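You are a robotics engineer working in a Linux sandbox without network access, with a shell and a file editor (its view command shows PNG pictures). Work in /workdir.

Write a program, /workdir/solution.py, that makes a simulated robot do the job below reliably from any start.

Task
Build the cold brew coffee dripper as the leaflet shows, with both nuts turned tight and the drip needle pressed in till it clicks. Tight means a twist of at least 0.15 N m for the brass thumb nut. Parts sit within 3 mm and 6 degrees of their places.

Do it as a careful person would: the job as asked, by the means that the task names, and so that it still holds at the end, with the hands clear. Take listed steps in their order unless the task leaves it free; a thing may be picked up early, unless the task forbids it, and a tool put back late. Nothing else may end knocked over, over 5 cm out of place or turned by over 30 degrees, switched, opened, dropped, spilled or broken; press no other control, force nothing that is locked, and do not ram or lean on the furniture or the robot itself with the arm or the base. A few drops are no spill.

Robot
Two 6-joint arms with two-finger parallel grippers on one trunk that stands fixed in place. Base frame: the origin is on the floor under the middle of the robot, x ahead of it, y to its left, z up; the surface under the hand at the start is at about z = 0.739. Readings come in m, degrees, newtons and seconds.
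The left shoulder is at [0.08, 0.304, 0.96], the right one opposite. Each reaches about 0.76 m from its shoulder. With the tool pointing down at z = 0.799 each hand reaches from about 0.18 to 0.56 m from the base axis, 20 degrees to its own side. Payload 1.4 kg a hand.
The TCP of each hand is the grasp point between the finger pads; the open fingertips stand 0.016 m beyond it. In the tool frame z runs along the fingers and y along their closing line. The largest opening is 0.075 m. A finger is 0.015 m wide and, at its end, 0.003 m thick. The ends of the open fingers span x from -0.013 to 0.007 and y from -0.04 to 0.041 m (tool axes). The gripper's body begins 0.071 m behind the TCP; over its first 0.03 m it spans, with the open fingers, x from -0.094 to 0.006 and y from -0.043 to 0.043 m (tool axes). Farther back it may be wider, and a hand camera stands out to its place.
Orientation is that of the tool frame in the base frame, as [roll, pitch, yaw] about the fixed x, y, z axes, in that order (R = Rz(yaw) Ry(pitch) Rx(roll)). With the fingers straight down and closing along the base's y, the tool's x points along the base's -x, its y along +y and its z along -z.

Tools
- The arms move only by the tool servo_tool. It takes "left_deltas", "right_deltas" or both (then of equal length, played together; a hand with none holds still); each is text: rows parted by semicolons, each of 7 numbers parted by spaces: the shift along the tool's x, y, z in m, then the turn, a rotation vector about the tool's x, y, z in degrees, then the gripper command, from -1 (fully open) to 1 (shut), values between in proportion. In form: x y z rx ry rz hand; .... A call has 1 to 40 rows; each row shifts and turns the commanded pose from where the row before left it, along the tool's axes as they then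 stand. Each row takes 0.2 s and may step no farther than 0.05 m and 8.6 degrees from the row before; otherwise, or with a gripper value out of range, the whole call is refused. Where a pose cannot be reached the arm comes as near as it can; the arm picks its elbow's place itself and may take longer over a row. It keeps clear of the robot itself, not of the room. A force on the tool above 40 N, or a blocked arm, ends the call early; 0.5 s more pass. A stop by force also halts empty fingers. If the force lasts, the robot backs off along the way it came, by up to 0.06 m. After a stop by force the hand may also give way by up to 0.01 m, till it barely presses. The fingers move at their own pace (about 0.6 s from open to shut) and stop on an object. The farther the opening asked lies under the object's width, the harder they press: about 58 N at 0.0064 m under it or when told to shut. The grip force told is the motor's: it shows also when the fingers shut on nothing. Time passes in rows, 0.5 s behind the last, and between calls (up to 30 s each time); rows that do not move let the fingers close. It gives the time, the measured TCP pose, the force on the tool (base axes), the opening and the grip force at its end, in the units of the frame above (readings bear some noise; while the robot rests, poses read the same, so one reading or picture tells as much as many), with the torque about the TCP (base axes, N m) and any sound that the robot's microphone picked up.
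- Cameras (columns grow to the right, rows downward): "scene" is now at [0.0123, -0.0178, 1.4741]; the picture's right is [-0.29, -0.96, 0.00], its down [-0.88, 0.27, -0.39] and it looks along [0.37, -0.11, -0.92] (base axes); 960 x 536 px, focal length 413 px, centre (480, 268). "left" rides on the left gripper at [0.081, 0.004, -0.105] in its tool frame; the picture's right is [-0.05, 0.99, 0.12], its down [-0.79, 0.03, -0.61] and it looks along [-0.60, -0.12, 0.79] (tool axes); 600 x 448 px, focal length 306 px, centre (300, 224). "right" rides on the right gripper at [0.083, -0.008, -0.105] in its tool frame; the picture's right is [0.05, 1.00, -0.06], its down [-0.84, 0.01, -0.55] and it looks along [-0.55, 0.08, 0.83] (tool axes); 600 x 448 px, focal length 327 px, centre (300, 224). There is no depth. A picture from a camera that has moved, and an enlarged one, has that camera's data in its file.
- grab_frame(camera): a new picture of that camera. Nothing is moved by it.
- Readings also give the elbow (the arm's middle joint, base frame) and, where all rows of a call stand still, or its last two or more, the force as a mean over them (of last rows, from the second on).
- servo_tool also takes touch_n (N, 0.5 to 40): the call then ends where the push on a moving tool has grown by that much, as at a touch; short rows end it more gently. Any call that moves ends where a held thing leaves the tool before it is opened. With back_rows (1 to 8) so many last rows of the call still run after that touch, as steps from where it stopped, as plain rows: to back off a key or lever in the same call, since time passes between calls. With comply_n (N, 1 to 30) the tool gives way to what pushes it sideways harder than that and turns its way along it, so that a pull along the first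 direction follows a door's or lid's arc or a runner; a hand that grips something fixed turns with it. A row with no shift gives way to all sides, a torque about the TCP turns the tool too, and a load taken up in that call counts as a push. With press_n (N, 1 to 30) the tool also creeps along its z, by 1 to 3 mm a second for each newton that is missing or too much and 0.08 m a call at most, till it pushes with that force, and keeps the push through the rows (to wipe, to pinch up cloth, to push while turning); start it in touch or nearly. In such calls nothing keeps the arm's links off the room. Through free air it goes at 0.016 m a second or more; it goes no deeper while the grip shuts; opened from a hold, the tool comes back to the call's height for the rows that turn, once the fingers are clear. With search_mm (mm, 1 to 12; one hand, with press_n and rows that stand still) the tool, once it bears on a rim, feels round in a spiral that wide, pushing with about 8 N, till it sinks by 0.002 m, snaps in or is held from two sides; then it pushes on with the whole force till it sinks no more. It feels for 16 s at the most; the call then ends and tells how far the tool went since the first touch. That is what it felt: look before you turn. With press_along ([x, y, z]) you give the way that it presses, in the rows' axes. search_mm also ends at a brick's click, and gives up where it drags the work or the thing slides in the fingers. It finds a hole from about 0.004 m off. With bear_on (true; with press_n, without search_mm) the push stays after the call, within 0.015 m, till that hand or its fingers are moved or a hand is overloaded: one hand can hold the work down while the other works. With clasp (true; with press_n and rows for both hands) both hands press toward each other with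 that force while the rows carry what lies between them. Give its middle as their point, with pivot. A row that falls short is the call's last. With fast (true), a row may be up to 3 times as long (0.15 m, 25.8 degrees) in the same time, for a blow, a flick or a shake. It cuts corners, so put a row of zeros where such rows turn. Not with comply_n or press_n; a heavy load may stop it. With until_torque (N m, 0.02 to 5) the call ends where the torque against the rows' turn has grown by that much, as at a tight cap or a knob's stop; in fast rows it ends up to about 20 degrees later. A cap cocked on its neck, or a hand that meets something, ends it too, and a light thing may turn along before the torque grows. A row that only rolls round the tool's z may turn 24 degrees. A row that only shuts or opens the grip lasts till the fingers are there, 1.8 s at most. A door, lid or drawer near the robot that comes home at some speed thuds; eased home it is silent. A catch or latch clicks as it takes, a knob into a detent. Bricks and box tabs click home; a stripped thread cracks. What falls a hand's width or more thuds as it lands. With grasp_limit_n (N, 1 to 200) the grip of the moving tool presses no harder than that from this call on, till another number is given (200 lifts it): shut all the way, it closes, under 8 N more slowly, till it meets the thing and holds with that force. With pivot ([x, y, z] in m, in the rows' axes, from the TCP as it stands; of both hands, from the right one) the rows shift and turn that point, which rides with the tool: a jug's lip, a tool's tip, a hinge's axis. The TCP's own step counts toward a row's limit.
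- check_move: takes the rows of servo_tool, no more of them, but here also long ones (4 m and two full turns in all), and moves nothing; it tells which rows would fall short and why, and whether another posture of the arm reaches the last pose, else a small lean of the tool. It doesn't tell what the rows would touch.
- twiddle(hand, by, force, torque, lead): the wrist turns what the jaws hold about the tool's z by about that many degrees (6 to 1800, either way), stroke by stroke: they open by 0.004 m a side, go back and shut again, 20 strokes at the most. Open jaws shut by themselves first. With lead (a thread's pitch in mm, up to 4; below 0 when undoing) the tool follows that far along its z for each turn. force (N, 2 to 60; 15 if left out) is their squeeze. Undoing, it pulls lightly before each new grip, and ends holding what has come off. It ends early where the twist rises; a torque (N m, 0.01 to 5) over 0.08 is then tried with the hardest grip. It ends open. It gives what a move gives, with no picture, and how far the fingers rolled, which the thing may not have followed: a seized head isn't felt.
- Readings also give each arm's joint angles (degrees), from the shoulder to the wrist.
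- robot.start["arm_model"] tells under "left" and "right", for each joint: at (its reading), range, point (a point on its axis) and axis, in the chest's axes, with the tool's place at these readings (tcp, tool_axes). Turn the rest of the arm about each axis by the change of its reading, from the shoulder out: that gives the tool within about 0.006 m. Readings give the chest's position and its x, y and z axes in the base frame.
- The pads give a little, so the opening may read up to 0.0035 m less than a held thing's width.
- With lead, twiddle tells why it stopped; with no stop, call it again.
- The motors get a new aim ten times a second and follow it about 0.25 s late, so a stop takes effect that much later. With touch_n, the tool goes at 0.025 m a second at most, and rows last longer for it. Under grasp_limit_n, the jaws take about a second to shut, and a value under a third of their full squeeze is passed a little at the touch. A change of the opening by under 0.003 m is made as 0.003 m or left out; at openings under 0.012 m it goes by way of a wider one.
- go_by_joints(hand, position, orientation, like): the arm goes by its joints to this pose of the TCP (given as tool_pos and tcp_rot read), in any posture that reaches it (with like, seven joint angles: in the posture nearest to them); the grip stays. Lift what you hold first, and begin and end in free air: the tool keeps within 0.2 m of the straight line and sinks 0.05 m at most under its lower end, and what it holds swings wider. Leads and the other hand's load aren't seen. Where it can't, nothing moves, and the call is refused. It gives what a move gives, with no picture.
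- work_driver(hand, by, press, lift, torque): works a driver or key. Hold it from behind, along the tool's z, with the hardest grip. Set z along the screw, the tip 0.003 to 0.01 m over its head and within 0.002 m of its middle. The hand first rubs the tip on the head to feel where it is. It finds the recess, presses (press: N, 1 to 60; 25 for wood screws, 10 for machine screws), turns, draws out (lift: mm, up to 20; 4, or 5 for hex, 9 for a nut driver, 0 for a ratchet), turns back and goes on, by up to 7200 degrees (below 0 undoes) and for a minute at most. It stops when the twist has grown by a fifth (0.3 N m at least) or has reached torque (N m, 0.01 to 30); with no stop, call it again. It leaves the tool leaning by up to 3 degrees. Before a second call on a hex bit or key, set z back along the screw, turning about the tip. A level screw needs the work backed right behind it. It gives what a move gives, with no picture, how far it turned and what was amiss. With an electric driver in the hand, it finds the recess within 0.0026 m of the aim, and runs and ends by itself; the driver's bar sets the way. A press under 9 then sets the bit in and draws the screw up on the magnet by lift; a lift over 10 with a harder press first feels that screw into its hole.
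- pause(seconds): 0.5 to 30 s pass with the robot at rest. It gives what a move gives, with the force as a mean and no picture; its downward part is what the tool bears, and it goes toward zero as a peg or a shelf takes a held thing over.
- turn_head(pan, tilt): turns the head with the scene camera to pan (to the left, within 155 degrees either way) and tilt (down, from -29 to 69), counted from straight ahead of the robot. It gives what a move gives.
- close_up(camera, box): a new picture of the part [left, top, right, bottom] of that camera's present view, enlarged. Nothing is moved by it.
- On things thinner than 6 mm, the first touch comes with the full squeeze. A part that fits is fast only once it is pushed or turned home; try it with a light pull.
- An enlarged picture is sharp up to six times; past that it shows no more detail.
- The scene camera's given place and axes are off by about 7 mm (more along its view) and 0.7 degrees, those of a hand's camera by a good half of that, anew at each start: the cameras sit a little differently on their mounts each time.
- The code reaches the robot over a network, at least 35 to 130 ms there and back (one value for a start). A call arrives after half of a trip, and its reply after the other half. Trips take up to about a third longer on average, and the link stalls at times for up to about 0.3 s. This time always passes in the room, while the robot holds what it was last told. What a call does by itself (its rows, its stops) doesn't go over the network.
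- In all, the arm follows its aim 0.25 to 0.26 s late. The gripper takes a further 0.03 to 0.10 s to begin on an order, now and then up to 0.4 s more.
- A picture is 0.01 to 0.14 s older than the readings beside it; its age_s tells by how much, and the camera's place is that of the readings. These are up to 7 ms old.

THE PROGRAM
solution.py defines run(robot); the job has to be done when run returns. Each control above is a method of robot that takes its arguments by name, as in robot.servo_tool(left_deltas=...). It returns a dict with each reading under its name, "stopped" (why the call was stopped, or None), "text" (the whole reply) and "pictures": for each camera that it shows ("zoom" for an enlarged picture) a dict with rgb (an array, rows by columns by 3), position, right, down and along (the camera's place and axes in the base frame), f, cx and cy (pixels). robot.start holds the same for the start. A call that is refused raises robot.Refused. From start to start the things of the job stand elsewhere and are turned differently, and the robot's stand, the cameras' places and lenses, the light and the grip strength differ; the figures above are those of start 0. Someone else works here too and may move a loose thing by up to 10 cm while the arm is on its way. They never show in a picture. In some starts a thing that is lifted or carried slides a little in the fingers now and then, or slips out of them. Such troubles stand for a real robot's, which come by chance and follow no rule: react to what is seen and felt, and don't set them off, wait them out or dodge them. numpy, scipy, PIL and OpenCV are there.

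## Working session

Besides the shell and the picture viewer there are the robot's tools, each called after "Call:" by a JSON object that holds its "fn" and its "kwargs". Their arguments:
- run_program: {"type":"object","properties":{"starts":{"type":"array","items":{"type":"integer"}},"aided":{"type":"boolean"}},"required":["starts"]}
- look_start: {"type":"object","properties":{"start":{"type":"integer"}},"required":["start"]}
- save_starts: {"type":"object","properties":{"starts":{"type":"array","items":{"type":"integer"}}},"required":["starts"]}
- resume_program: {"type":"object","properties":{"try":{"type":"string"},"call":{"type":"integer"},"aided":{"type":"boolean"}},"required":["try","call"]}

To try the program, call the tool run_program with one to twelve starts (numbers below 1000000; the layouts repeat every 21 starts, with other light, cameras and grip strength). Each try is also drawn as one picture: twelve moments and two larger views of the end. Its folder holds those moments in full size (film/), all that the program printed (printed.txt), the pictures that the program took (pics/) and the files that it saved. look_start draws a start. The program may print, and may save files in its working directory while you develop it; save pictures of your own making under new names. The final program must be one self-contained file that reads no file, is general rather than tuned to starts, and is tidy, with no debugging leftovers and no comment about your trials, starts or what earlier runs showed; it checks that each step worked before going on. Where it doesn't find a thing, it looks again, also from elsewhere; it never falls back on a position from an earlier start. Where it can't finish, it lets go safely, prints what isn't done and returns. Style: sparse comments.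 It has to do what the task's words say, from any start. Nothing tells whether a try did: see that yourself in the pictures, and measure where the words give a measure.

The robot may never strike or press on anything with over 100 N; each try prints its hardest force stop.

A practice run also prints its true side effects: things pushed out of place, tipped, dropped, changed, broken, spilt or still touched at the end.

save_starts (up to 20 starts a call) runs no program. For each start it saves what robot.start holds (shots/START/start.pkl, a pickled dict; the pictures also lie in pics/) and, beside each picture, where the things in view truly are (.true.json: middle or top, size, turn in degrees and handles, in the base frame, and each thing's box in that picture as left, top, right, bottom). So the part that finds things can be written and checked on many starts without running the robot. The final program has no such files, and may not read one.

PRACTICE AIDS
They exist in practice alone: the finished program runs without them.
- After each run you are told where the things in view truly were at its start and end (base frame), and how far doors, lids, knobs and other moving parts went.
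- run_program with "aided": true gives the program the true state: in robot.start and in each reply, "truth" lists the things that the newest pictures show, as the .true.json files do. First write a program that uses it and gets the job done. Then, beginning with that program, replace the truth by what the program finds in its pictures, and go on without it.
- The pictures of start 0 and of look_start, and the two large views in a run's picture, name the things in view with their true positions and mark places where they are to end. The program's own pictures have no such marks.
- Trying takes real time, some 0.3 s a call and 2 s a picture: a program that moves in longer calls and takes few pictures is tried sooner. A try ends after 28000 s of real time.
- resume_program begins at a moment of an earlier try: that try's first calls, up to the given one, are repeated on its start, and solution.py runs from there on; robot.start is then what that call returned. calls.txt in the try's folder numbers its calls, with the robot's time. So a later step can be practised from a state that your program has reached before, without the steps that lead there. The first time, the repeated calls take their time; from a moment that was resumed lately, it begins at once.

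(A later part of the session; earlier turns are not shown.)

```bash
cd /workdir && cat src/j_choose.py
```

```text
from i_sight import *


# ---------------------------------------------------------------- choosing what to move where

LIFT, PLAY = 0.016, 0.6 * MM
RATTLED = spread(0.6, 0.2, 0.25, 0.7)
SLENDER = ('long', 'needle')


def costs_of(grasps):
    return np.array([g.cost for g in grasps])


def outward(p):
    return bearing('left' if p[1] > 0 else 'right', p)


class Tower:
    """The posts and what they carry. Each storey can tip, shear and twist in the play of its posts."""

    STOREYS = (('long', 26, 145), ('short', 155, 225))

    def __init__(self, base):
        self.base, self.belief = base, base.world.belief

    @property
    def parts(self):
        parts = [t for t in self.base.world.things if t.parent is self.base and t.kind not in ('cup', 'beaker', 'funnel')]
        return sorted(parts, key=lambda t: -t.local[2, 3])

    @property
    def top_shelf(self):
        return next(t for t in self.parts if t.kind == 'shelf')

    @property
    def leans(self):
        return any(norm(self.belief.x[t.own[:2]]) > 6 * MM for t in self.parts if t.kind == 'shelf')

    def loosen(self, sigma):
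        for posts, foot, top in self.STOREYS:
            ways = np.zeros((3, len(self.belief.x)))
            for part in self.parts:
                x, _, z = part.local[:3, 3] / MM
                if part.kind == posts:
                    moves = [(0, foot - z, 0, 1, 0, 0), (z - foot, 0, 0, 0, 1, 0), (0, 0, 0, x / (foot - top), 0, 0.5)]
                elif z > top - 20:
                    moves = [(0, foot - z, 0, 1, 0, 0), (top - foot, 0, 0, 0, 0, 0), (0, x, 0, 0, 0, 1)]
                else:
                    continue
                ways[:, part.own] = moves * np.repeat((MM, 1), 3) @ np.kron(np.eye(2), part.local[:3, :3])
            self.belief.P += (ways.T * np.square(sigma)) @ ways

    def knit(self, part, mate, step):
        """Takes in that two parts stay together where the one fits the other."""
        joint = np.array([(step.x or mate.local[0, 3] / MM * (len(step.on) == 2)), 0, step.z + step.snug / 2]) * MM

        def miss(x):
            point = apply(self.base.place(x), joint)
            return np.subtract(*[apply(t.pose(x) @ inv(t.nominal(x)), point) if t.parent else point for t in (part, mate)])[:2] / PLAY

        min(part, mate, key=lambda t: t.shape.reach).loosen(RATTLED * max(0.2, norm(miss(self.belief.x)) - 1.5))
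        self.belief.impose(miss, np.r_[part.own, mate.own])

    def straighten(self):
        for part in self.parts:
            self.belief.fade(part.own, spread(0.5, 0.2, 0.2, 1))
        self.loosen(np.full(3, 0.4 * DEG))


class Planner(Observer):
    def __init__(self, robot):
        super().__init__(robot)
        self.base, self.built = self.world.one('base'), []
        self.tower = Tower(self.base)

    @property
    def step(self):
        return STEPS[len(self.built)]

    def mates_of(self, step):
        return [self.built[k] for k in step.on] or [self.base]

    @property
    def mates(self):
        return self.mates_of(self.step)

    @property
    def seat(self):
        """Where the part of this step belongs, going by the parts that take it."""
        step, mates = self.step, self.mates
        T = self.base.pose() @ frame(np.array([step.x, 0, step.z]) * MM * self.world.scale)
        if step.on:
            tops = [apply(t.place(), UP * t.shape.height) for t in mates]
            T[:2, 3] = np.mean(tops, 0)[:2]
            if len(mates) == 2:
                T[:3, :3] = rz(np.arctan2(*(tops[1] - tops[0])[1::-1]))
            elif step.kind == 'short':
                T[:3, :3] = rz(yaw_of(mates[0].pose()))
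        return T

    @property
    def headroom(self):
        return (self.step.entry * self.world.scale + 14) * MM

    def offset(self, thing):
        """How far the part is from the seat, in mm at nominal size."""
        return (thing.position - self.seat[:3, 3]) / MM / self.world.scale

    def grasps(self, thing, T, rise, home=False, without=(), **how):
        return [Grasps(Room(self.world, arm, [thing, *without], alone=True), thing, T, rise, home, **how) for arm in self.arms]

    def takings(self, thing, **how):
        rise = self.headroom if thing.parent else {'long': 0.024, 'needle': 0.026}.get(thing.kind, LIFT)
        return self.grasps(thing, thing.pose(), rise, **how)

    def free_spots(self, thing, radius, elbow_room):
        """Places on the table, the handiest first."""
        world = self.world
        grid = grid_over([(0.26, -0.56), (0.54, 0.56)], 0.035) + UP * world.table
        free = Room(world, self.arms[0], [thing], alone=True).gaps(with_radii(grid + UP * 0.012, 0.0), 0.2)
        free = np.minimum(free, world.inside_table(grid)) - radius
        appeal = np.minimum(free, elbow_room) - 0.15 * np.linalg.norm(grid[:, :2] - (0.38, 0), axis=1) - (free < 0.012)
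        while appeal.max() > -0.5:
            spot = grid[np.argmax(appeal)]
            appeal[np.linalg.norm(grid - spot, axis=1) < 0.08] = -1
            yield spot

    def stands(self, thing, elbow_room=0.06):
        """Poses in which a part stands firmly on the table."""
        stances = [] if thing.kind in SLENDER else turns(frame(), SYMMETRY.get(thing.kind, 0.1), 46 * DEG)
        return islice((shifted(T, p) for p in self.free_spots(thing, thing.shape.radius, elbow_room) for T in stances), 12)

    def beds(self, thing):
        """Poses in which a part can be laid on its side; one that is upside down is left to tip the last bit by itself."""
        short = thing.pose()[2, 2] < -0.8
        for stance in toppled(thing.kind, self.world.scale)[:1]:
            stance = raised(stance, 2 * MM * short) @ frame(R=ry(10 * DEG * short))
            for p in islice(self.free_spots(thing, thing.shape.reach, 0.06), 3):
                yield from (shifted(T, p) for T in turns(frame(R=rz(outward(p))) @ stance, 2 * np.pi, 61 * DEG))

    def on_edge(self, thing, T):
        """The part tipped away from the robot, but only so far that it rocks back to T when let go."""
        shape, a = thing.shape, outward(T[:3, 3])
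        foot = np.max(shape.corners[shape.corners[:, 2] < SLACK] @ T[:3, :3].T @ heading(a))
        edge, tip = T[:3, 3] + foot * heading(a), min(np.arctan(foot / shape.skin[:, 2].mean()) / 2, 24 * DEG)
        return swung(T, rot(tip * heading(a + np.pi / 2)), edge)

    def stops(self, thing):
        """The grasps at the seat and at places on the way, each with what it costs to go on from there."""
        leavings = self.grasps(thing, self.seat, self.headroom, True)
        through = costs_of(leavings)
        yield leavings, 0
        for T in (*self.stands(thing), *(self.beds(thing) if thing.fallen else ())):
            ways = [self.grasps(thing, T, LIFT)]
            onward = np.min(costs_of(ways[0]) + through) + 2
            if thing.fallen and T[2, 2] > 0.5:
                ways.append(self.grasps(thing, self.on_edge(thing, T), LIFT))
            for leavings in ways:
                through = np.minimum(through, costs_of(leavings) + onward)
                yield leavings, onward

    def plan(self, takings, stops):
        """The cheapest way to bring one of the things to one of the stops: the thing and its two grasps."""
        best, enough = (np.inf,), min(g.cost.min() for pair in takings.values() for g in pair)
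        for rank, (leavings, onward) in enumerate(stops if np.isfinite(enough) else ()):
            for thing in takings:
                for taking, leaving in zip(takings[thing], leavings):
                    whim = self.world.rng.uniform(0, 1.5 * max(0, self.setbacks - 1), len(taking.cost))
                    cost = taking.cost + leaving.cost + onward + whim
                    k = np.argmin(cost)
                    if cost[k] < best[0]:
                        best = (cost[k], thing, taking.best[k], leaving.best[k])
            enough += 1 if rank else 6 + min(12, *(g.cost.min() for g in leavings))
            if best[0] <= enough:
                break
        note('plan', list(takings)[0].kind, best[0], *([best[2].arm.name, (best[2].arm.posture(best[2].tool) / DEG).round(), 'lean', np.arccos(-best[2].tool[2, 2]) / DEG, np.arccos(-best[3].tool[2, 2]) / DEG, 'home' if best[3].home else best[3].part[:3, 2:].T.ravel()] if len(best) > 1 else []))  # DEV
        return best[1:]

    def plan_pinch(self, thing):
        """A plan to bring a hollow part nearer by its rim, which reaches farther than a grasp across it."""
        if thing.kind not in HOLLOW:
            return ()
        pinches, room = rim_pinches(thing.kind, self.world.scale), Room(self.world, self.arms[0], [thing], alone=True)
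        takings, holds = self.takings(thing, holds=pinches, width=RIM), np.array([squared(T) for T in pinches])
        for taking, (k, hold) in product(takings, enumerate(holds)):
            tipped = apply(taking.best[k].tool @ inv(hold), thing.shape.skin * self.world.scale)
            taking.cost[k] += 0 if room.gaps(with_radii(tipped, 3 * MM)).min() > 0 else np.inf
        return self.plan({thing: takings}, ((self.grasps(thing, T, LIFT, holds=holds, width=RIM), 0) for T in self.stands(thing)))

    def plan_shift(self, thing):
        """A plan to move a toppled part to a handier place, held wherever the fingers can get at it."""
        if not thing.fallen:
            return ()
        places = [(leavings[0].pose, onward) for leavings, onward in self.stops(thing) if 0 < onward < np.inf]
        for width, holds in odd_holds(thing.kind, self.world.scale):
            grasps = partial(self.grasps, thing, rise=LIFT, holds=holds, width=width)
            plan = self.plan({thing: grasps(thing.pose())}, ((grasps(T), onward) for T, onward in places))
            if plan:
                return plan
        return ()

    def plan_room(self, thing):
        """A plan to set aside a part that keeps the hands from this one or from its seat."""
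        def cost(without):
            rest = costs_of(self.grasps(thing, self.seat, self.headroom, True, without)).min() if walled_in else through
            return np.min(costs_of(self.takings(thing, without=without)) + rest)

        through = np.min([costs_of(leavings) + onward for leavings, onward in self.stops(thing)], 0)
        walled_in = np.isinf(through.min())
        spot = self.seat[:3, 3] if walled_in else thing.middle
        others = [t for t in self.world.loose() if t.kind not in (*FITTINGS, *SLENDER) and t is not thing]
        others = sorted(others, key=lambda t: norm((t.middle - spot)[:2]) - t.shape.height / 2)[:5]
        for count in (1, 2, 3):
            groups = {group: cost(group) for group in combinations(others, count)}
            for other in dict.fromkeys(t for group in sorted(groups, key=groups.get) if groups[group] < 50 for t in group):
                plan = self.plan({other: self.takings(other)}, ((self.grasps(other, T, LIFT), 0) for T in self.stands(other, 0.13)))
                if plan:
                    return plan
        return ()

    def plan_drag(self, thing, count=5000):
        """An arm, the pose in which its shut fingers bear on a low part, and the way along which they draw it."""
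        world, rng, skin = self.world, self.world.rng, apply(thing.place(), thing.shape.skin)
        found = [(np.inf,)]
        for arm in self.arms if thing.fallen or thing.shape.height < 1.4 * thing.shape.radius else ():
            room, out = Room(world, arm, [thing], alone=True), bearing(arm.name, thing.middle)
            axes = tool_axes(rng.normal(out, 0.3, count), rng.uniform(0, 1.2, count)) @ rz(rng.integers(-1, 2, count) * np.pi / 2)
            tools = frame(rng.choice(skin, count) + rng.normal(0, 5 * MM, (count, 3)), axes) @ frame(-TIPS)
            tools = tools[arm.leeway(arm.posture(raised(tools, 0.02))) > 2 * DEG]
            tools = tools[arm.leeway(arm.posture(tools)) > 2 * DEG]

            def depth(poses):
                return -room.only(thing, thing.pose()).gaps(moved_balls(poses, hand_balls(0))).min(-1, initial=1)

            tools = tools[np.maximum(depth(raised(tools, 4 * MM)), depth(raised(tools, 12 * MM))) < 0][:500]
            for way in 0.045 * rz(out + np.arange(12) * np.pi / 6)[..., 0]:
                free = [room.gaps(with_radii(skin + t * way, 0.0)).min() for t in (0, 0.3, 0.6, 1)]
                if min(free[1:]) < min(free[0] - MM, 0) or world.inside_table(thing.middle + way) < 0.08:
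                    continue
                bite = np.minimum([depth(shifted(tools, t * way)) for t in (0.1, 0.17)], 5 * MM).mean(0)
                q = arm.posture(np.array([shifted(tools[bite > 2.5 * MM], t * way) for t in (0, 0.5, 1)]))
                usable = np.all((arm.leeway(q) > 2 * DEG) & (room.clearance(q, 0) > 3 * MM), 0)
                remote = abs(norm((thing.middle + way - shoulder(arm.name))[:2]) - 0.36) - min(free[-1], 0.025)
                found += [(remote - 8 * b, arm, T, way) for b, T in zip(bite[bite > 2.5 * MM][usable], arm.tool(q[0, usable]))]
        note('drag', thing.kind, len(found))  # DEV
        return min(found, key=lambda row: row[0])[1:]

    def plan_righting(self):
        """A part and a grasp by which a free hand can bring the leaning tower upright."""
        parts = self.tower.parts
        for thing in [t for t in parts if t in self.built and t.kind not in ('filter', 'nut', 'needle')]:
            takings = self.grasps(thing, thing.pose(), 0)
            for arm, taking in zip(self.arms, takings):
                taking.cost += np.inf if arm.load else 0
            plan = self.plan({thing: takings}, [(self.grasps(thing, thing.nominal(), 0, without=parts), 0)])
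            if plan:
                return plan[:2]
        return ()

    def plan_leaving(self, arm, reluctance):
        """How the held part can be left as it now sits in the fingers: in its seat, or else on the table."""
        thing, room = arm.load, Room(self.world, arm, alone=True)
        as_held = partial(Grasps, room, thing, holds=np.array([inv(thing.pose()) @ arm.pose()]), width=arm.held_width)
        ways = [(6 + k / 2, as_held(T, LIFT)) for k, T in enumerate(self.stands(thing))]
        ways += [(14, as_held(self.on_edge(thing, T), LIFT)) for T in self.stands(thing)]
        ways += [(18, as_held(T, LIFT)) for T in self.beds(thing)]
        if thing.kind == self.step.kind and not self.base.lost:
            ways.append((reluctance + 20 * self.tower.leans, as_held(self.seat, self.headroom, True)))
        if not any(np.isfinite(grasps.cost[0]) for _, grasps in ways):
            raise Setback(f'there is no way to put the {thing.kind} down')
        grasps = min(ways, key=lambda way: way[0] + way[1].cost[0])[1]
        note('leaving', thing.kind, grasps.cost[0], grasps.best[0].home)  # DEV
        return grasps.best[0]
```

```bash
cd /workdir && cat exp/main.py && cat src/dev.py && cat src/g_plan.py
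```

```text
import sys; sys.path.insert(0,'/workdir/src')
import k_build, dev, traceback
dev.LIMIT=5400
def run(robot):
    try: k_build.run(robot)
    except dev.Done: pass
    except Exception: dev.note(traceback.format_exc());print(traceback.format_exc()[-600:])
import sys, time, os, pickle, re, numpy as np, cv2
np.set_printoptions(precision=2,suppress=True,linewidth=220)
TIME={};LIMIT=3000;BEAT=time.time();OUT=None;REC=None;N=0;STOP=99;T0=time.time()
def note(*a):
    global OUT
    if OUT is None: OUT=open('say.txt','w')
    print('%d/%.0f/%.0f'%(REC.n,REC.t,time.time()-T0) if REC else '',*[('%.3g'%x if isinstance(x,float) else re.sub(r'\[ +','[',re.sub(' +',' ',str(x))) if isinstance(x,np.ndarray) else x) for x in a],file=OUT,flush=True)
class Done(BaseException): pass
def watchdog():
    import faulthandler
    while time.time()-BEAT<240 and time.time()-T0<LIMIT: time.sleep(2)
    faulthandler.dump_traceback(open('hang.txt','w'));os._exit(3)
class Rec:
    def __init__(s, robot):
        global REC
        s._r=robot; s.start=robot.start; s.Refused=robot.Refused; s.n=0; s.t=robot.start.get('time_s',0); s.f=open('log.pkl','wb'); s.last=robot.start;REC=s;s.truth={}
        s._put('start',{},robot.start)
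        import threading;threading.Thread(target=watchdog,daemon=True).start()
    def _put(s,name,kw,r):
        global BEAT;BEAT=time.time()
        d={k:v for k,v in r.items() if k!='pictures'};d['real']=time.time()-T0;d['took']=dict(TIME)
        d['pictures']={c:{k:v for k,v in p.items() if k!='rgb'} for c,p in r['pictures'].items()}
        pickle.dump((s.n,name,kw,d),s.f); s.f.flush()
        if r.get('truth'): s.truth=r['truth']
    def __getattr__(s,name):
        def call(**kw):
            t0=time.time();r=getattr(s._r,name)(**kw);TIME[name]=TIME.get(name,0)+time.time()-t0;s.n+=1; s._put(name,kw,r);s.t=r.get('time_s',s.t)
            if 'left_tool_pos' in r: s.last=r
            if r.get('stopped'): note('STOP',r['stopped'][:110])
            for l in r['text'].splitlines():
                if re.search('sound|heard|click|thud|crack',l): note('SOUND',l[:150])
            return r
        return call
def sighted(job,pictures,things,tried,fit):
    global N
    w=job.world;x=w.outcome(fit);t=things[0];N+=1
    arm=w.arms.get(pictures[0].camera)
    from a_geom import inv,apply
    rel=lambda x: t.pose(x)[:3,3]-(arm.pose(x)[:3,3] if arm else 0)
    note('    sight#%d'%N,','.join(t.kind for t in things),' '.join('%.2f'%r[0] for r in tried),' '.join('%.2f/%d'%fit.support(view=v) for v in range(len(pictures))),'z2 %.0f'%(fit.x@fit.x),'d',(rel(x)-rel(w.belief.x))*1000)
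    ims=[]
    for v,p in enumerate(pictures):
        im=p.rgb.copy()
        for tr in fit.traces:
            if tr.view==v:
                for u,s in zip(tr.uv,tr.support): cv2.circle(im,tuple((u*8).round().astype(int).tolist()),6,(0,255,0) if s>.4 else (255,0,0),-1,cv2.LINE_AA,3)
        ims.append(cv2.resize(im,None,fx=448/im.shape[0],fy=448/im.shape[0],interpolation=cv2.INTER_AREA))
    os.makedirs('ov',exist_ok=True);cv2.imwrite('ov_%03d.jpg'%N,np.hstack(ims)[...,::-1])
def checkpoint(job):
    r=job.robot;job.robot=None
    for v in job.views.values():
        for k in ('tones','hues','pyramid'): v.__dict__.pop(k,None)
    import gzip
    keep={k:v.rgb for k,v in job.views.items()};raw=job.raw;job.raw=None
    for v in job.views.values(): v.rgb=None
    pickle.dump(job,gzip.open('state_%d.pkl'%REC.n,'wb',1));job.robot=r;job.raw=raw
    for k,v in job.views.items(): v.rgb=keep[k]
    note('== checkpoint',len(job.built),'s %.4f table %.4f real %.0f'%(job.world.scale,job.world.table,time.time()-T0),'cpu %.0f'%time.process_time(),{k:round(v) for k,v in TIME.items()})
    truth(job)
    if len(job.built)>=STOP: raise Done
def truth(job):
    T=REC.truth if REC else [];b=[t for t in T if 'base' in t['name']]
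    if b:
        b=b[0];s=b['size'][0]/.2;a=np.radians(b['yaw']);R=np.array([[np.cos(a),np.sin(a)],[-np.sin(a),np.cos(a)]])
        note('   truth s %.3f'%s,b['centre'],b['yaw'],*['%s %s %s t%.0f%s;'%(t['name'].split()[-1],(d*1000/s).round(),((np.array(t['foot_top_z'])-b['foot_top_z'][0])*1000/s).round(1),t.get('tilt',0),' y%.0f'%((t['yaw']-b['yaw']+45)%90-45) if 'post' in t['name'] or 'shelf' in t['name'] else '') for t in T[::-1] if t is not b and np.all(np.abs(d:=R@(np.array(t['centre'])-b['centre'])[:2])<(.1,.06))])
def restore(f,robot=None):
    import gzip
    job=pickle.load(gzip.open(f,'rb'));job.robot=robot
    from c_shapes import SHAPES
    for t in job.world.things: t.shape=SHAPES[t.kind];t.__dict__.setdefault('fell_from',None);t.__dict__.setdefault('misses',[])
    for a in job.world.arms.values(): a.levers=a.levers_at(a.q)
    import j_choose;job.tower=j_choose.Tower(job.base)
    if REC: REC.n=int(f.split('_')[-1][:-4])
    return job
def final(job):
    note('== final',len(job.built),'real %.0f'%(time.time()-T0),'cpu %.0f'%time.process_time(),{k:round(v) for k,v in TIME.items()})
    if REC and not job.base.lost:
        import numpy as np
        p=job.close_up('scene',np.vstack([t.corners for t in [job.base]+job.built]));cv2.imwrite('final.jpg',p.rgb[...,::-1]);truth(job)

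def setback(job):
    if REC and job.setbacks>=7: final(job);raise Done
from f_find import *


# ---------------------------------------------------------------- planning

# Width of each part where it is held, and the heights over its foot that suit the fingertips, in mm.
GRIPS = {'cup': (60, (15, 23)), 'beaker': (52, (55, 72)), 'funnel': (56, (10, 15)), 'long': (22, (100, 120)),
         'shelf': (13.5, (2.5,)), 'amber': (54, (36, 52)), 'filter': (12, (39, 43)), 'dish': (56, (9, 12)),
         'short': (22, (42, 58)), 'nut': (24.4, (4, 6)), 'flask': (60, (42, 62)), 'needle': (12.6, (82,)),
         'lid': (60, (9, 11))}
SHELF_WALL, RIM = 29.25, 3.5 * MM
HOLLOW = ('cup', 'beaker', 'funnel', 'amber', 'dish', 'flask')
# The leaflet's steps, in mm: the part, its place along the base, the height of its foot over the base's foot, how far
# over that it first passes another part, where the snug fit begins, and the earlier steps whose parts take it.
Step = namedtuple('Step', 'kind x z entry snug on')
STEPS = [Step(*row) for row in (
    ('cup', 0, 12, 14, 14, ()), ('beaker', 0, 16, 28, 28, (0,)), ('funnel', 0, 93, 8, 8, (1,)),
    ('long', -SPAN, 13, 13, 13, ()), ('long', SPAN, 13, 13, 13, ()), ('shelf', 0, 145, 23, 23, (3, 4)),
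    ('amber', 0, 127, 28, 28, (5,)), ('filter', 0, 131, 59, 30, (6,)), ('dish', 0, 184, 6, 6, (6,)),
    ('short', -SPAN, 155, 13, 13, (3,)), ('short', SPAN, 155, 13, 13, (4,)), ('shelf', 0, 225, 20, 20, (9, 10)),
    ('nut', -SPAN, 241, 5, 5, (9,)), ('nut', SPAN, 241, 5, 5, (10,)), ('flask', 0, 213, 22, 22, (11,)),
    ('needle', 0, 217, 73, 12, (14,)), ('lid', 0, 284, 31, 31, (14,)))]
NUT_TRAVEL, PITCH = 6, 1
TIGHT, HARDEST_PUSH, STRETCHED = 0.27, 30, 48 * DEG


def grip_across(lean):
    """The tool's pose when it has an upright body between its fingertips at the origin."""
    deeper = np.sign(lean) * np.interp(abs(lean) / DEG, (30, 55, 70, 80), (0, 4.5, 4.5, 3)) * MM
    return frame((deeper, 0, 0), tool_axes(0, lean)) @ frame((np.interp(lean % np.pi, (0, 40 * DEG), (2.5 * MM, -2 * MM)), 0, -0.016))


def styles(kind, size):
    """Ways to hold a part, as tool poses in its frame, and what each costs."""
    found = []
    for lean in np.array([0, 8, 16, 24, 31, 37, 43, 48, 52, 55, 58, 61, 65, 70, 80, 90, 105, -75, -90]) * DEG:
        tips = grip_across(lean)
        for k, height in enumerate(GRIPS[kind][1]):
            cost = ((lean - 10 * DEG) / (45 * DEG)) ** 2 + 0.3 * k
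            if kind == 'shelf':
                found += [(frame(R=rz(a * DEG)) @ shifted(tips, np.array([0, side * SHELF_WALL, height]) * MM * size),
                           cost + abs(a) / 40) for side in (-1, 1) for a in (-14, 0, 14) if 0 <= lean < 60 * DEG]
            else:
                found.append((raised(tips, height * MM * size), cost))
    return [np.array(column) for column in zip(*found)]


def odd_holds(kind, size):
    """For each stretch of a toppled part, its width and the holds there that do for shifting it."""
    profile = SHAPES[kind].pieces[0].outer.profile * size
    leans = [(lean - back) * DEG for lean in (32, 40, 50, 62, 75, 90, 105, 120, 145) for back in (0, 180)]
    for (radius, low), (_, high) in zip(profile, profile[1:]):
        if high - low > 2.5 * MM:
            heights = np.linspace(low, high, 3 + 2 * int((high - low) / 0.02))[1::2]
            yield 2 * radius, np.array([raised(grip_across(lean), height) for lean in leans for height in heights])


def rim_pinches(kind, size):
    """Tool poses in a hollow part's frame that have its rim between the fingers, most of them aslant."""
    shape = SHAPES[kind]
    return np.array([frame((0, side * (shape.radius * size - 1.5 * MM), shape.height * size - 8 * MM),
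                           rx(-side * slant * DEG) @ tool_axes(0, lean * DEG)) @ frame(-PADS)
                     for side, lean, slant in product((-1, 1), (-20, 0, 20, 40), (0, 14, 24, 32, 38, 44, 50, 56))])


def squared(hold):
    """The hold that comes of a slanted pinch once the part has tipped flat against the pads."""
    middle, closing = apply(hold, PADS), hold[:3, 1]
    return swung(hold, rot(unit(np.cross(UP, closing)) * np.arcsin(closing[2])), middle)


class Room:
    """What an arm can run into."""

    def __init__(self, world, arm, but=(), alone=False):
        self.world, self.arm = world, arm
        self.items = [(t.shape, t.pose(), world.size_of(t.kind)) for t in world.known(but) if not t.held]
        self.items.append((TRUNK, np.eye(4), 1.0))
        for other in () if alone else set(world.arms.values()) - {arm}:
            balls = other.balls()[FINGER_BALLS - 12:] + (0, 0, 0, 0.02)
            self.items.append((Shape(Balls(np.vstack([balls, (*other.pose()[:3, 3], 0.06)]))), np.eye(4), 1.0))

    def only(self, thing, T):
        room = copy(self)
        room.items = [(thing.shape, T, self.world.size_of(thing.kind))]
        return room

    def gaps(self, balls, far=0.04):
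        """Distance from each ball to the nearest thing."""
        flat = balls.reshape(-1, 4)
        P, r = flat[:, :3], flat[:, 3]
        nearest = np.full(len(P), far)
        low, high = P.min(0, initial=9) - 0.05 - far, P.max(0, initial=-9) + 0.05 + far
        for shape, T, size in self.items:
            middle, half = apply(T, shape.middle * size), np.abs(T[:3, :3]) @ (shape.high - shape.middle) * size
            if np.all(middle + half > low) and np.all(middle - half < high):
                k = np.flatnonzero(P[:, 2] - r - nearest < middle[2] + half[2])
                k = k[np.max(np.abs(P[k] - middle) - half, 1) < r[k] + nearest[k]]
                if len(k):
                    nearest[k] = np.minimum(nearest[k], shape.distance(apply(inv(T), P[k]) / size) * size - r[k])
        return nearest.reshape(balls.shape[:-1])

    def clearance(self, q, gap, load=np.zeros((0, 4))):
        """The least room round the arm in each posture; the fingers may come nearer the table than the rest."""
        balls = self.arm.balls(q, gap, load)
        over_table = balls[..., 2] - balls[..., 3] - self.world.table
        over_table[..., :FINGER_BALLS] *= 6
        room = np.minimum(self.gaps(balls), over_table)
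        room[..., FINGER_BALLS:] -= 3 * MM
        room[..., -LINK_BALLS:] -= 5 * MM
        return np.minimum(room.min(-1), 3 * self.arm.self_gap(q))

    def passable(self, path, gap, load, margin, ends):
        """Whether the joint path keeps the margin, which shrinks toward ends that lie closer to things."""
        q = self.arm.subdivide(path, 0.012, 4 * DEG)
        at = self.arm.tool(q)[:, :3, 3]
        for end, clearance in ends:
            way = np.linalg.norm(at - self.arm.tool(end)[:3, 3], axis=1) + 0.05 * np.abs(q - end).max(1)
            margin = np.minimum(margin, clearance - 1.5 * MM + 0.15 * way)
        return bool(np.all(self.clearance(q, gap, load) > margin))

    def route(self, start, goal, gap, load):
        """Postures that lead from start to goal, or None."""
        arm, rng = self.arm, self.world.rng
        ends = [(q, float(self.clearance(q, gap, load))) for q in (start, goal)]
        for margin, count in ((0.025, 60), (0.015, 150), (0.007, 300)):
            def free(*path):
                return self.passable(path, gap, load, margin, ends)

            if free(start, goal):
                return [start, goal]
            share = np.clip(rng.uniform(-0.4, 1.4, (6 * count, 1)), 0, 1)
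            T = arm.tool(start + share * (goal - start))
            out = unit((T[:, :3, 3] - shoulder(arm.name)) * (1, 1, 0))
            bold = rng.uniform(0.1, 1, (len(T), 1))
            shift = UP * rng.uniform(0, 0.25, (len(T), 1)) - out * rng.uniform(0, 0.15, (len(T), 1)) + rng.normal(0, 0.04, (len(T), 3))
            via = arm.posture(shifted(T, bold * shift))
            via[:, 3] = np.minimum(via[:, 3], JOINT_HIGH[3] - 9 * DEG)
            via = via[arm.leeway(via) > 2 * DEG]
            via = via[self.clearance(via, gap, load) > margin][:count]
            via = sorted(via, key=lambda q: arm.way(start, q) + arm.way(q, goal))
            firsts, lasts = [], []
            for q in via:
                first, last = free(start, q), free(q, goal)
                if first and last:
                    return [start, q, goal]
                firsts, lasts = firsts + [q] * first, lasts + [q] * last
                for a, b in [(q, b) for b in lasts[-4:] if first] + [(a, q) for a in firsts[-4:] if last]:
                    if free(a, b):
                        return [start, a, b, goal]
        return None


# The tool's pose at the part, the part's pose, the open hand's pose clear of it, the width that is held, the opening,
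# the lift that frees the part, and whether this is where the part belongs.
Grasp = namedtuple('Grasp', 'arm tool part clear width opening rise home')


class Grasps:
    """For each way to hold a thing, the best side from which an arm takes or leaves it at one pose."""

    def __init__(self, room, thing, T, rise, home=False, holds=None, width=None):
        arm, size, kind = room.arm, room.world.size_of(thing.kind), thing.kind
        holds, cost = styles(kind, size) if holds is None else (holds, np.zeros(len(holds)))
        width = width or GRIPS[kind][0] * MM * size
        opening = min(OPEN, width + (0.008 if home else 0.016) + 0.014 * np.abs(holds[:, 2, 1]).max())
        if kind in SYMMETRY:
            sides = np.arange(0, 6.2, SYMMETRY[kind])
        elif 25 * DEG < tilt_of(T) < 155 * DEG:
            sides = np.arctan2(T[2, 1], T[2, 0]) + np.arange(0, 6.2, 15 * DEG)
        else:
            sides = bearing(arm.name, T[:3, 3]) - yaw_of(T) + np.arange(0, 6.2, 15 * DEG)
        parts = T @ frame(R=rz(sides))
        tools = parts @ holds[:, None]
        total = cost[:, None] + 12 * tools[..., 2, 1] ** 2
        total[np.abs(tools[..., 2, 1] - holds[:, None, 2, 1]) > 0.55] = np.inf
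        itself = room.only(thing, T)

        def toll(poses, gap, live, loaded=False):
            """What it costs to be there, for the worst of the poses."""
            tolls = np.where(live, 0.0, np.inf)
            for pose in poses:
                q = arm.posture(pose)
                leeway = arm.leeway(q)
                tolls[leeway < 2 * DEG] = np.inf
                k = np.isfinite(tolls)
                clear = room.clearance(q[k], gap)
                if not loaded:
                    clear = np.minimum(clear, 6 * itself.gaps(arm.balls(q[k], gap), 0.006).min(-1, initial=1))
                tight = np.where(clear > 1 * MM, 4 * np.exp(-np.abs(clear) / 0.005), np.inf) + 3 * np.exp(-leeway[k] / (5 * DEG))
                tolls[k] = np.maximum(tolls[k], tight + (q[k, 4] / 1.1) ** 2 + (q[k, 5] / 2.5) ** 2)
            return tolls

        total += toll([tools], opening, np.isfinite(total))
        if kind == 'needle' and home:
            q = arm.posture(tools)
            lead = HARDEST_PUSH * arm.wind_up(q, T[:3, 3])
            total += np.abs(lead).max(-1) / (10 * DEG) + np.maximum(0, 1 - arm.leeway(q + lead) / (2 * DEG))
        total += 0.5 * toll([raised(tools, rise), raised(tools, rise / 2)], width, np.isfinite(total), True)
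        tips = tools[..., :3, 3] + 0.016 * tools[..., :3, 2]
        over = (apply(T, thing.shape.corners * size)[:, 2].max() - tips[..., 2:]) + max(0.022, 0.6 * rise * (kind == 'filter'))
        back = -tools[..., :3, 2]
        beside = (thing.shape.radius * size + 0.03) / (np.linalg.norm(back[..., :2], axis=-1, keepdims=True) + 1e-6)
        ways = np.array([back * np.minimum(over / np.maximum(back[..., 2:], 0.1), beside), UP * over])
        tolls = np.array([toll([shifted(tools, way * t) for t in (1, 0.6, 0.3)], opening, np.isfinite(total)) for way in ways])
        total += 0.5 * tolls.min(0)
        self.pose, self.cost = T, total.min(1)
        clear = shifted(tools, np.where((tolls[0] <= tolls[1])[..., None], *ways))
        self.best = [Grasp(arm, tools[k, s], parts[s], clear[k, s], width, opening, rise, home)
                     for k, s in enumerate(total.argmin(1))]
```

```bash
cd /workdir && cat src/h_arm.py && cat src/i_sight.py
```

```text
from g_plan import *


# ---------------------------------------------------------------- moving

class Setback(Exception):
    """A step didn't go as planned and has to be begun again."""


class Stopped(Setback):
    """The robot ended a move early."""


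class Astray(Setback):
    """A thing isn't where it was thought to be."""


class Arm(Limb):
    """Moves by true poses, which it turns into the poses that have to be commanded."""

    FRICTION = np.array([0.05, 0.3, 0.12, 0.45, 0.45, 0.48]) * DEG
    LAG = np.array([0, 0, 0, 0.45, 0.45, 0.45])
    STIFFNESS = np.array([400, 400, 400, 10, 10, 10])

    def connect(self, call):
        self.call, self.opening, self.load, self.held_width = call, OPEN, None, 0.0
        self.command = self.read
        self.relax()

    def relax(self):
        """Takes the place where the arm has got to as the place where it is meant to be."""
        self.meant, self.sense, self.trim = within_reach(self.q), np.zeros(6), np.zeros(6)

    @property
    def aim(self):
        """The true posture that the present command stands for."""
        return self.meant + self.error(self.levers_at(self.meant))

    @property
    def parked(self):
        a = SIDE[self.name] * 65 * DEG
        return inverse(self.name, frame(shoulder(self.name) + 0.25 * heading(a) + UP * 0.05, tool_axes(a, 0)))

    def send(self, commands, **options):
        """Each command is a pose or a new opening of the fingers."""
        rows, now, stride = [], self.command, np.array([0.048, 8.3 * DEG]) * (3 if options.get('fast') else 1)
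        for T in commands:
            if np.isscalar(T):
                self.opening, T = T, now
            last, count = now, 1 + int(np.max(gap_between(now, T) / stride))
            for k in range(count):
                D = inv(now) @ blend(last, T, (k + 1) / count)
                shift, turn = D[:3, 3].round(4), (rotvec(D[:3, :3]) / DEG).round(2)
                now = now @ frame(shift, rot(turn * DEG))
                rows.append((' '.join(f'{value:.4f}' for value in (*shift, *turn, 1 - 2 * self.opening / OPEN)), now))
        for k in range(0, len(rows), 40):
            texts, poses = zip(*rows[k:k + 40])
            self.call('servo_tool', **{self.name + '_deltas': '; '.join(texts)}, **options)
            self.command = poses[-1]

    def stay(self):
        """Makes the place where the arm stands its command."""
        self.command = self.read
        self.relax()
        position, orientation, like = self.told
        with suppress(Setback):
            self.call('go_by_joints', hand=self.name, position=position, orientation=orientation, like=like)

    def follow(self, postures, opening=None, **options):
        """Goes through these true postures, one in each row, with each joint's command ahead by its friction and lag."""
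        aims = []
        for q in within_reach(self.angles_to_read(np.array(postures))):
            self.sense, self.meant = np.clip(self.sense + (q - self.meant) / (0.25 * DEG), -1, 1), q
            aims.append(q + self.sense * self.FRICTION + self.trim)
        aims += self.LAG * np.diff(aims, axis=0, append=aims[-1:])
        self.send([opening] * (opening is not None) + list(forward(self.name, np.clip(aims, JOINT_LOW, JOINT_HIGH))), **options)

    def travel(self, path):
        postures = []
        for a, b in zip(path, path[1:]):
            stretch = self.subdivide(np.array([a, b]), 0.032 if self.load else 0.042, 7.5 * DEG)
            postures += [(2 * a + stretch[1]) / 3, *(stretch[1:-1]), (stretch[-2] + 2 * b) / 3, b]
        self.trim = np.zeros(6)
        self.follow(postures + postures[-1:])

    def straight(self, start, *poses, step):
        """Postures from pose to pose, at most `step` apart."""
        way = []
        for A, B in zip((start,) + poses, poses):
            count = 1 + int(np.max(np.divide(gap_between(A, B), (step, 6 * DEG))))
            way += [blend(A, B, (k + 1) / count) for k in range(count)]
        return list(self.posture(np.array(way)))

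    def line(self, *poses, step=0.012, **options):
        postures = self.straight(self.tool(self.aim), *poses, step=step)
        self.follow(postures + postures[-1:], **options)

    def stroke(self, T, run_up=0.007 * UP):
        """Comes to T with every joint from one side. What that misses by repeats, and is allowed for from then on."""
        start = self.posture(shifted(T, run_up)) + np.array([0.35, 0, 0, 0, -0.7, 0.7]) * DEG
        postures = self.straight(self.tool(self.aim), self.tool(start), step=0.01)
        self.follow(postures + list(start + np.outer((0, 0.35, 0.65, 0.87, 1, 1), self.posture(T) - start)))

    def learn(self):
        self.trim = np.clip(self.trim + 0.8 * (self.meant - self.q), -1.5 * DEG, 1.5 * DEG)

    def settle(self, T, within, run_up=0.007 * UP):
        for k in range(4):
            self.stroke(T, run_up)
            miss = apply(self.pose(), TIPS) - apply(T, TIPS)
            note('   settle', miss / MM, gap_between(T, self.pose())[1] / DEG, self.trim / DEG)  # DEV
            if norm(miss) < within * (1 + k / 3):
                return
            if norm(miss) > 6 * MM:
                raise Setback("something is in the hand's way")
            self.learn()

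    @contextmanager
    def way_back(self):
        """If the work inside fails, takes the hand straight back to where that began."""
        start = self.tool(self.aim)
        try:
            yield
        except Setback:
            with suppress(Setback):
                self.ease()
                self.line(start, step=0.008)
            raise

    def jaws(self, opening, squeeze=200):
        self.send([opening], grasp_limit_n=squeeze)
        return self.gap

    def ease(self, *opening):
        """Takes the strain out of the joints, so that the hand doesn't jump when the fingers open."""
        self.relax()
        self.send([blend(self.command, self.read, 0.5), self.read, self.read, *opening])

    def wind_up(self, q, point):
        """How far the soft joints' commands must lead for each newton of straight downward push at a point."""
        _, points, axes = chain(self.name, q)
        return -np.cross(axes, point - points)[..., 2] / self.STIFFNESS

    def press(self, T, point, more):
        """Aims at T and pushes down on the point by so many newtons more."""
        q = self.posture(T)
        self.trim = self.trim + more * self.wind_up(q, point)
        self.trim[3:] += 0.5 * np.clip(self.meant - self.q, -DEG, DEG)[3:]
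        self.follow([q] * 3)

    @property
    def twisting(self):
        """The clockwise torque on what is held: the mean of what the wrist's lag and the motors tell beyond friction."""
        axes = chain(self.name, self.q)[2][4:, 2]
        by_lag = -axes @ ((self.meant + self.trim - self.q) * self.STIFFNESS)[4:] / (axes @ axes)
        return (by_lag + self.torque[2] - self.FRICTION[5] * self.STIFFNESS[5]) / 2
from h_arm import *


# ---------------------------------------------------------------- looking

LOOKOUTS = np.array([(4, 7, 91, 81, 0, -9), (-8, -10, 107, 66, -12, -35), (-22, 49, 27, 72, 0, 0), (-46, 1, 97, 78, 3, 41)])


class Observer:
    """Keeps the world's belief in step with what the cameras show."""

    def __init__(self, robot):
        self.robot, self.world = robot, World(robot.start, Arm)
        self.arms = list(self.world.arms.values())
        self.views = {name: Picture(data, name) for name, data in robot.start['pictures'].items()}
        self.heard, self.setbacks = '', 0
        for arm in self.arms:
            arm.connect(self.call)

    def call(self, tool, **arguments):
        try:
            reply = getattr(self.robot, tool)(**arguments)
        except self.robot.Refused as refusal:
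            raise Setback(f'the robot refused {tool}: {refusal}') from refusal
        self.heard += str(reply.get('heard', ''))
        if 'left_tool_pos' in reply:
            for arm in self.arms:
                arm.take_readings(reply)
        if tool == 'servo_tool' and (reply['stopped'] or 'out of reach' in reply['text']):
            for arm in self.arms:
                arm.berth += 5 * MM * (f'{arm.name} hand out of reach' in reply['text'])
                arm.stay()
            raise Stopped(reply['stopped'] or 'the arm fell short')
        return reply

    def whole(self, camera):
        self.raw = self.call('grab_frame', camera=camera)['pictures'][camera]
        self.views[camera] = Picture(self.raw, camera)
        return self.views[camera]

    def close_up(self, camera, points):
        """An enlarged picture of these points."""
        view, arm = self.views[camera], self.world.arms.get(camera)
        P = apply(inv(arm.pose() @ arm.mount if arm else self.world.camera(view)), points)
        uv = np.clip(view.project(P), 0, view.size)
        half = view.size / 2 * np.clip(np.max((np.ptp(uv, axis=0) + 30) / view.size), 0.4 if arm else 0.2, 1)
        if half[0] > 0.42 * view.size[0]:
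            return self.whole(camera)
        middle = np.clip((uv.min(0) + uv.max(0)) / 2, half, view.size - half)
        box = [float(value) for value in (*(middle - half), *(middle + half))]
        return Picture(self.call('close_up', camera=camera, box=box)['pictures']['zoom'], camera)

    def mosaic(self):
        """The whole table, from enlarged parts of the scene camera's view."""
        view = self.whole('scene')
        near = view.project(apply(inv(view.told), (0.16, 0, self.world.table)))[1]
        half, tiles = view.size / 6, []
        for row in (1, 2.85):
            for column in (-1.88, 0, 1.88):
                middle = np.clip((view.size[0] / 2 + column * half[0], near - row * half[1]), half, view.size - half)
                box = [float(value) for value in (*(middle - half), *(middle + half))]
                tiles.append(self.call('close_up', camera='scene', box=box)['pictures']['zoom'])
        return Picture(stitch(self.raw, tiles), 'scene')

    def pictures(self, arm, points):
        """Close-ups from the arm's camera and, unless the points are hidden from it, from the scene camera."""
        scene = self.views['scene']
        seen = unhidden(apply(inv(self.world.camera(scene)), evenly(points, 60)), self.world.blockers(scene, self.world.things))
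        return [self.close_up(camera, points) for camera in (arm.name, 'scene')[:1 + (seen.mean() > 0.1)]]

    def sight(self, pictures, things, *doubts, least=0.55, toll=0.03):
        """Fits the things to the pictures; each doubt tells how far some things may have shifted."""
        world, tried = self.world, []
        before = world.belief.P.copy()
        for k, doubt in enumerate(({}, *doubts)):
            world.belief.P = before.copy()
            for thing, sigma in doubt.items():
                thing.loosen(sigma)
            fit = world.fit(pictures, things)
            expected = 8 + sum(len(t.support) * CLARITY.get(things[t.index].kind, 1) for t in fit.traces)
            tried.append((np.prod(fit.support()) / expected - toll * k, fit, world.belief.P))
            if tried[-1][0] > 0.74 - 0.08 * k and fit.x @ fit.x < 12 + 20 * k:
                break
        mark, fit, world.belief.P = max(tried, key=lambda row: row[0])
        import dev; dev.sighted(self, pictures, things, tried, fit)  # DEV
        if mark < least - 0.03 * min(self.setbacks, 5):
            world.belief.P = before
            return False
        world.accept(fit)
        return True

    def go(self, arm, goal, opening=None):
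        """Takes the arm to a posture, round whatever is in the way."""
        gap = arm.gap if opening is None else max(arm.gap, opening)
        load = np.zeros((0, 4))
        if arm.load:
            load = with_radii(apply(inv(arm.pose()) @ arm.load.place(), evenly(arm.load.shape.skin, 90)), 1 * MM)
        path = Room(self.world, arm).route(arm.aim, goal, gap, load)
        if path is None:
            raise Setback('there is no free way for the arm')
        arm.opening = arm.opening if opening is None else opening
        arm.travel(path)

    def park(self, *arms):
        for arm in arms:
            if np.abs(arm.aim - arm.parked).max() > 0.2:
                self.go(arm, arm.parked, None if arm.load else OPEN)

    def look_around(self, arm, stray=0):
        """Looks over the table from several postures, which also tells the arm's joint errors."""
        world, side = self.world, SIDE[arm.name]
        for q in LOOKOUTS * (side, 1, 1, 1, 1, side):
            q = (q + world.rng.normal(0, stray, 6) * (1, 0, 0, 0, 0, 1) - world.rng.uniform(0, stray) * np.eye(6)[3]) * DEG
            if arm.leeway(q) < 0 or Room(world, arm).clearance(q, OPEN) < 0.025:
                continue
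            self.go(arm, q)
            picture = self.whole(arm.name)
            back = inv(world.camera(picture))
            seen = [t for t in world.known() if t.kind not in (*FITTINGS, *GLASS) and picture.shows(apply(back, t.middle), 25)]
            seen = sorted(seen, key=lambda t: -t.shape.reach / norm(apply(back, t.middle)))[:8]
            if seen:
                self.sight([picture], seen, {}, {})
            if len(world.known()) < len(world.things):
                Finder(world, picture).find_lost()
        self.park(arm)

    def survey(self):
        world = self.world
        for arm in self.arms:
            world.fit_fingers(self.views[arm.name])
            arm.travel([arm.aim, arm.parked])
        self.call('turn_head', pan=0, tilt=56)
        self.call('pause', seconds=0.5)
        finder = Finder(world, self.mosaic())
        finder.find_lost()
        for arm in self.arms:
            self.look_around(arm)
        finder.find_lost(lenient=True)
        unseen = [t for t in world.things if t.lost and t.kind not in FITTINGS]
        for thing in unseen:
            thing.lose()
        if unseen:
            self.search()
        world.belief.loosen(SCALE, 0.008)

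    def search(self):
        """Looks over the table from the head and, while a part is missing, with the hands' cameras."""
        def missing():
            return {t.kind for t in self.world.things if t.lost and t.astray}

        self.park(*self.arms)
        finder = Finder(self.world, self.mosaic())
        finder.review()
        for arm in self.arms:
            if missing() and not arm.load:
                self.look_around(arm, min(6 * self.setbacks + 4, 22))
        finder.find_lost(lenient=True, kinds=missing())
```

```bash
cd /workdir && sed 's/dev.LIMIT=5400/dev.LIMIT=1200;dev.STOP=2/' exp/main.py > solution.py && cat solution.py
```

```text
import sys; sys.path.insert(0,'/workdir/src')
import k_build, dev, traceback
dev.LIMIT=1200;dev.STOP=2
def run(robot):
    try: k_build.run(robot)
    except dev.Done: pass
    except Exception: dev.note(traceback.format_exc());print(traceback.format_exc()[-600:])
```

Call:
{"fn": "run_program", "kwargs": {"starts": [581], "aided": true}}

```text
start 581: the program ran to its end; ended at 506 s after 204 calls; force stops 0; side effects: none; picture: runs/061_start581/film.png
truly, at the start (base frame, m): dripper base middle [0.251, 0.052, 0.75], turned 41.0 degrees; long post middle [0.57, 0.303, 0.822], turned 64.0 degrees; short post middle [0.553, 0.259, 0.802], turned -14.0 degrees; long post middle [0.587, 0.347, 0.822], turned 165.0 degrees; short post middle [0.537, 0.215, 0.802], turned 69.0 degrees; dripper shelf middle [0.459, -0.161, 0.751], turned -4.0 degrees; dripper shelf middle [0.47, -0.243, 0.757], turned -5.0 degrees; cork cup middle [0.289, 0.242, 0.753], turned -169.0 degrees; coffee beaker middle [0.771, 0.388, 0.78], turned -89.0 degrees; beaker funnel middle [0.475, 0.49,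 0.749], turned -15.0 degrees; amber grounds glass middle [0.282, 0.389, 0.769], turned -111.0 degrees; steel filter middle [0.478, 0.313, 0.762], turned -23.0 degrees; shower dish middle [0.456, 0.123, 0.746], turned -169.0 degrees; blue water flask middle [0.293, -0.239, 0.776], turned -40.0 degrees; flask lid middle [0.401, -0.423, 0.745], turned 77.0 degrees; brass thumb nut middle [0.228, -0.177, 0.745], turned -85.0 degrees
truly, at the end (base frame, m): dripper base middle [0.251, 0.052, 0.75], turned 41.0 degrees; long post middle [0.57, 0.303, 0.822], turned 64.0 degrees; short post middle [0.553, 0.259, 0.802], turned -14.0 degrees; long post middle [0.587, 0.347, 0.822], turned 165.0 degrees; short post middle [0.537, 0.215, 0.802], turned 69.0 degrees; dripper shelf middle [0.459, -0.161, 0.751], turned -4.0 degrees; dripper shelf middle [0.47, -0.243, 0.757], turned -5.0 degrees; cork cup middle [0.25, 0.053, 0.765], turned -177.0 degrees; coffee beaker middle [0.771, 0.388, 0.78], turned -89.0 degrees; beaker funnel middle [0.475, 0.49, 0.749], turned -15.0 degrees; amber grounds glass middle [0.282, 0.389, 0.769], turned -111.0 degrees; steel filter middle [0.478, 0.313, 0.762], turned -23.0 degrees; shower dish middle [0.456, 0.123, 0.746], turned -169.0 degrees; blue water flask middle [0.293, -0.239, 0.776], turned -40.0 degrees; flask lid middle [0.401, -0.423, 0.745], turned 77.0 degrees; brass thumb nut middle [0.228, -0.177, 0.745], turned -85.0 degrees
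```

```bash
cd /workdir && cp exp/clean_060.py solution.py; grep -v sight runs/061_start581/say.txt | cut -c1-230 | tail -60; ls runs/061_start581 | head -50; grep -h "coffee beaker" runs/*_start{14,539,518,497,476,455,434}/*.txt 2>/dev/null | head -3 | cut -c1-300
```

```text
166/376/504 review funnel 1.2 1
166/376/505 review long 1.18 0.457
166/376/505 review long 1 0.725
166/376/505 review shelf 1.14 1
166/376/505 review shelf 1.16 1
166/376/505 review amber 1.02 1
166/376/505 review filter 1.14 1
166/376/505 review dish 1.09 1
166/376/505 review short 1.15 0.96
166/376/505 review short 1.21 0.493
166/376/505 review nut 1.15 1
166/376/505 review nut 1.15 1
166/376/505 review flask 0.961 1
166/376/505 review needle 0.907 0.263
166/376/505 review lid 1.17 1
166/376/505 review rack 1.01 0.46
166/376/505 review rest 0.828 0.387
166/376/509 find beaker 0.83 (0.48 1.00 0.87 0.00) [ 804. -122.] 0.83 (0.51 1.00 0.89 0.00) [782. -91.] lying 0.83 (0.58 1.00 0.88 0.00) [782. -91.] lying 0.83 (0.48 1.00 0.83 0.00) [804. -70.]
168/385/518 find beaker 0.75 (0.72 0.58 0.11 0.00) [ 768. -178.] 0.74 (0.58 0.72 0.55 0.00) [ 648. -148.] lying 0.73 (0.53 0.69 0.47 0.00) [ 660. -155.] lying 0.73 (0.51 0.71 0.52 0.00) [ 648. -148.] lying
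170/390/524 find beaker 0.89 (0.60 0.41 0.91 0.00) [ 833. -213.] lying 0.85 (0.63 0.31 0.91 0.00) [ 832. -199.] lying 0.84 (0.62 0.42 0.91 0.00) [ 833. -213.] lying 0.81 (0.51 0.39 0.92 0.00) [ 820. -166.]
176/403/535    truth s 1.025 [0.251, 0.052, 0.75] 41 cup [-0.  1.] [11.7 43.9] t0;
176/403/535   sway
176/403/535 plan beaker inf
176/403/535 plan beaker inf
176/403/547 plan beaker inf
176/403/562 drag beaker 1
176/403/562 SETBACK Astray('the beaker is out of reach')
186/433/584 review base 1.13 0.747
186/433/584 review funnel 1.2 1
186/433/584 review long 1.19 0.457
186/433/584 review long 1 0.725
186/433/584 review shelf 1.14 1
186/433/584 review shelf 1.16 1
186/433/584 review amber 1.02 1
186/433/584 review filter 1.14 1
186/433/584 review dish 1.09 1
186/433/584 review short 1.14 0.96
186/433/584 review short 1.2 0.48
186/433/584 review nut 1.16 1
186/433/584 review nut 1.15 1
186/433/584 review flask 0.965 1
186/433/584 review needle 0.909 0.263
186/433/584 review lid 1.17 1
186/433/585 review rack 1.02 0.46
186/433/585 review rest 0.83 0.387
186/433/588 find beaker 0.84 (0.49 1.00 0.86 0.00) [ 804. -122.] 0.83 (0.51 1.00 0.88 0.00) [782. -91.] lying 0.82 (0.58 1.00 0.88 0.00) [782. -91.] lying 0.82 (0.48 1.00 0.84 0.00) [804. -70.]
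188/440/595 find beaker -0.04 (0.94 0.00 0.00 0.00) [672. -30.] -0.24 (0.25 0.00 0.00 0.00) [631.   4.] lying -0.27 (0.00 0.00 0.00 0.00) [656. -14.] -0.29 (0.30 0.00 0.00 0.00) [631.   4.] lying
190/445/601 find beaker 0.81 (0.56 0.41 0.64 0.00) [644.  -3.] lying 0.78 (0.61 0.40 0.64 0.00) [644.  -3.] lying 0.75 (0.44 0.67 0.89 0.00) [774. -71.] lying 0.73 (0.61 0.30 0.89 0.00) [879. -95.] lying
192/451/606 find beaker
195/459/615 find beaker 0.73 (0.56 0.27 0.64 0.00) [800. -46.] 0.73 (0.54 1.00 0.46 0.00) [ 651. -166.] lying 0.68 (0.56 0.68 0.32 0.00) [ 744. -131.] lying 0.67 (0.47 0.97 0.48 0.00) [ 674. -153.] lying
197/464/622 find beaker 0.99 (0.68 1.00 0.91 0.00) [ 866. -133.] lying 0.99 (0.67 1.00 0.92 0.00) [ 846. -137.] lying 0.93 (0.69 1.00 0.91 0.00) [ 866. -133.] lying 0.93 (0.59 1.00 0.91 0.00) [820. -82.]
203/478/633    truth s 1.025 [0.251, 0.052, 0.75] 41 cup [-0.  1.] [11.7 43.9] t0;
203/478/633   sway
203/478/633 plan beaker inf
203/478/633 plan beaker inf
203/478/646 plan beaker inf
203/478/661 drag beaker 1
203/478/661 SETBACK Astray('the beaker is out of reach')
203/478/661 == final 1 real 661 cpu 274 {'servo_tool': 234, 'turn_head': 1, 'pause': 77, 'grab_frame': 29, 'close_up': 41, 'go_by_joints': 9}
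204/478/678    truth s 1.025 [0.251, 0.052, 0.75] 41 cup [-0.  1.] [11.7 43.9] t0;
calls.txt
film
film.png
final.jpg
log.pkl
ov
ov_001.jpg
ov_002.jpg
ov_003.jpg
ov_004.jpg
ov_005.jpg
ov_006.jpg
ov_007.jpg
ov_008.jpg
ov_009.jpg
ov_010.jpg
ov_011.jpg
ov_012.jpg
ov_013.jpg
ov_014.jpg
ov_015.jpg
ov_016.jpg
ov_017.jpg
ov_018.jpg
ov_019.jpg
ov_020.jpg
ov_021.jpg
ov_022.jpg
ov_023.jpg
ov_024.jpg
ov_025.jpg
ov_026.jpg
ov_027.jpg
ov_028.jpg
ov_029.jpg
ov_030.jpg
ov_031.jpg
ov_032.jpg
ov_033.jpg
ov_034.jpg
ov_035.jpg
ov_036.jpg
ov_037.jpg
ov_038.jpg
ov_039.jpg
ov_040.jpg
ov_041.jpg
ov_042.jpg
ov_043.jpg
ov_044.jpg
```

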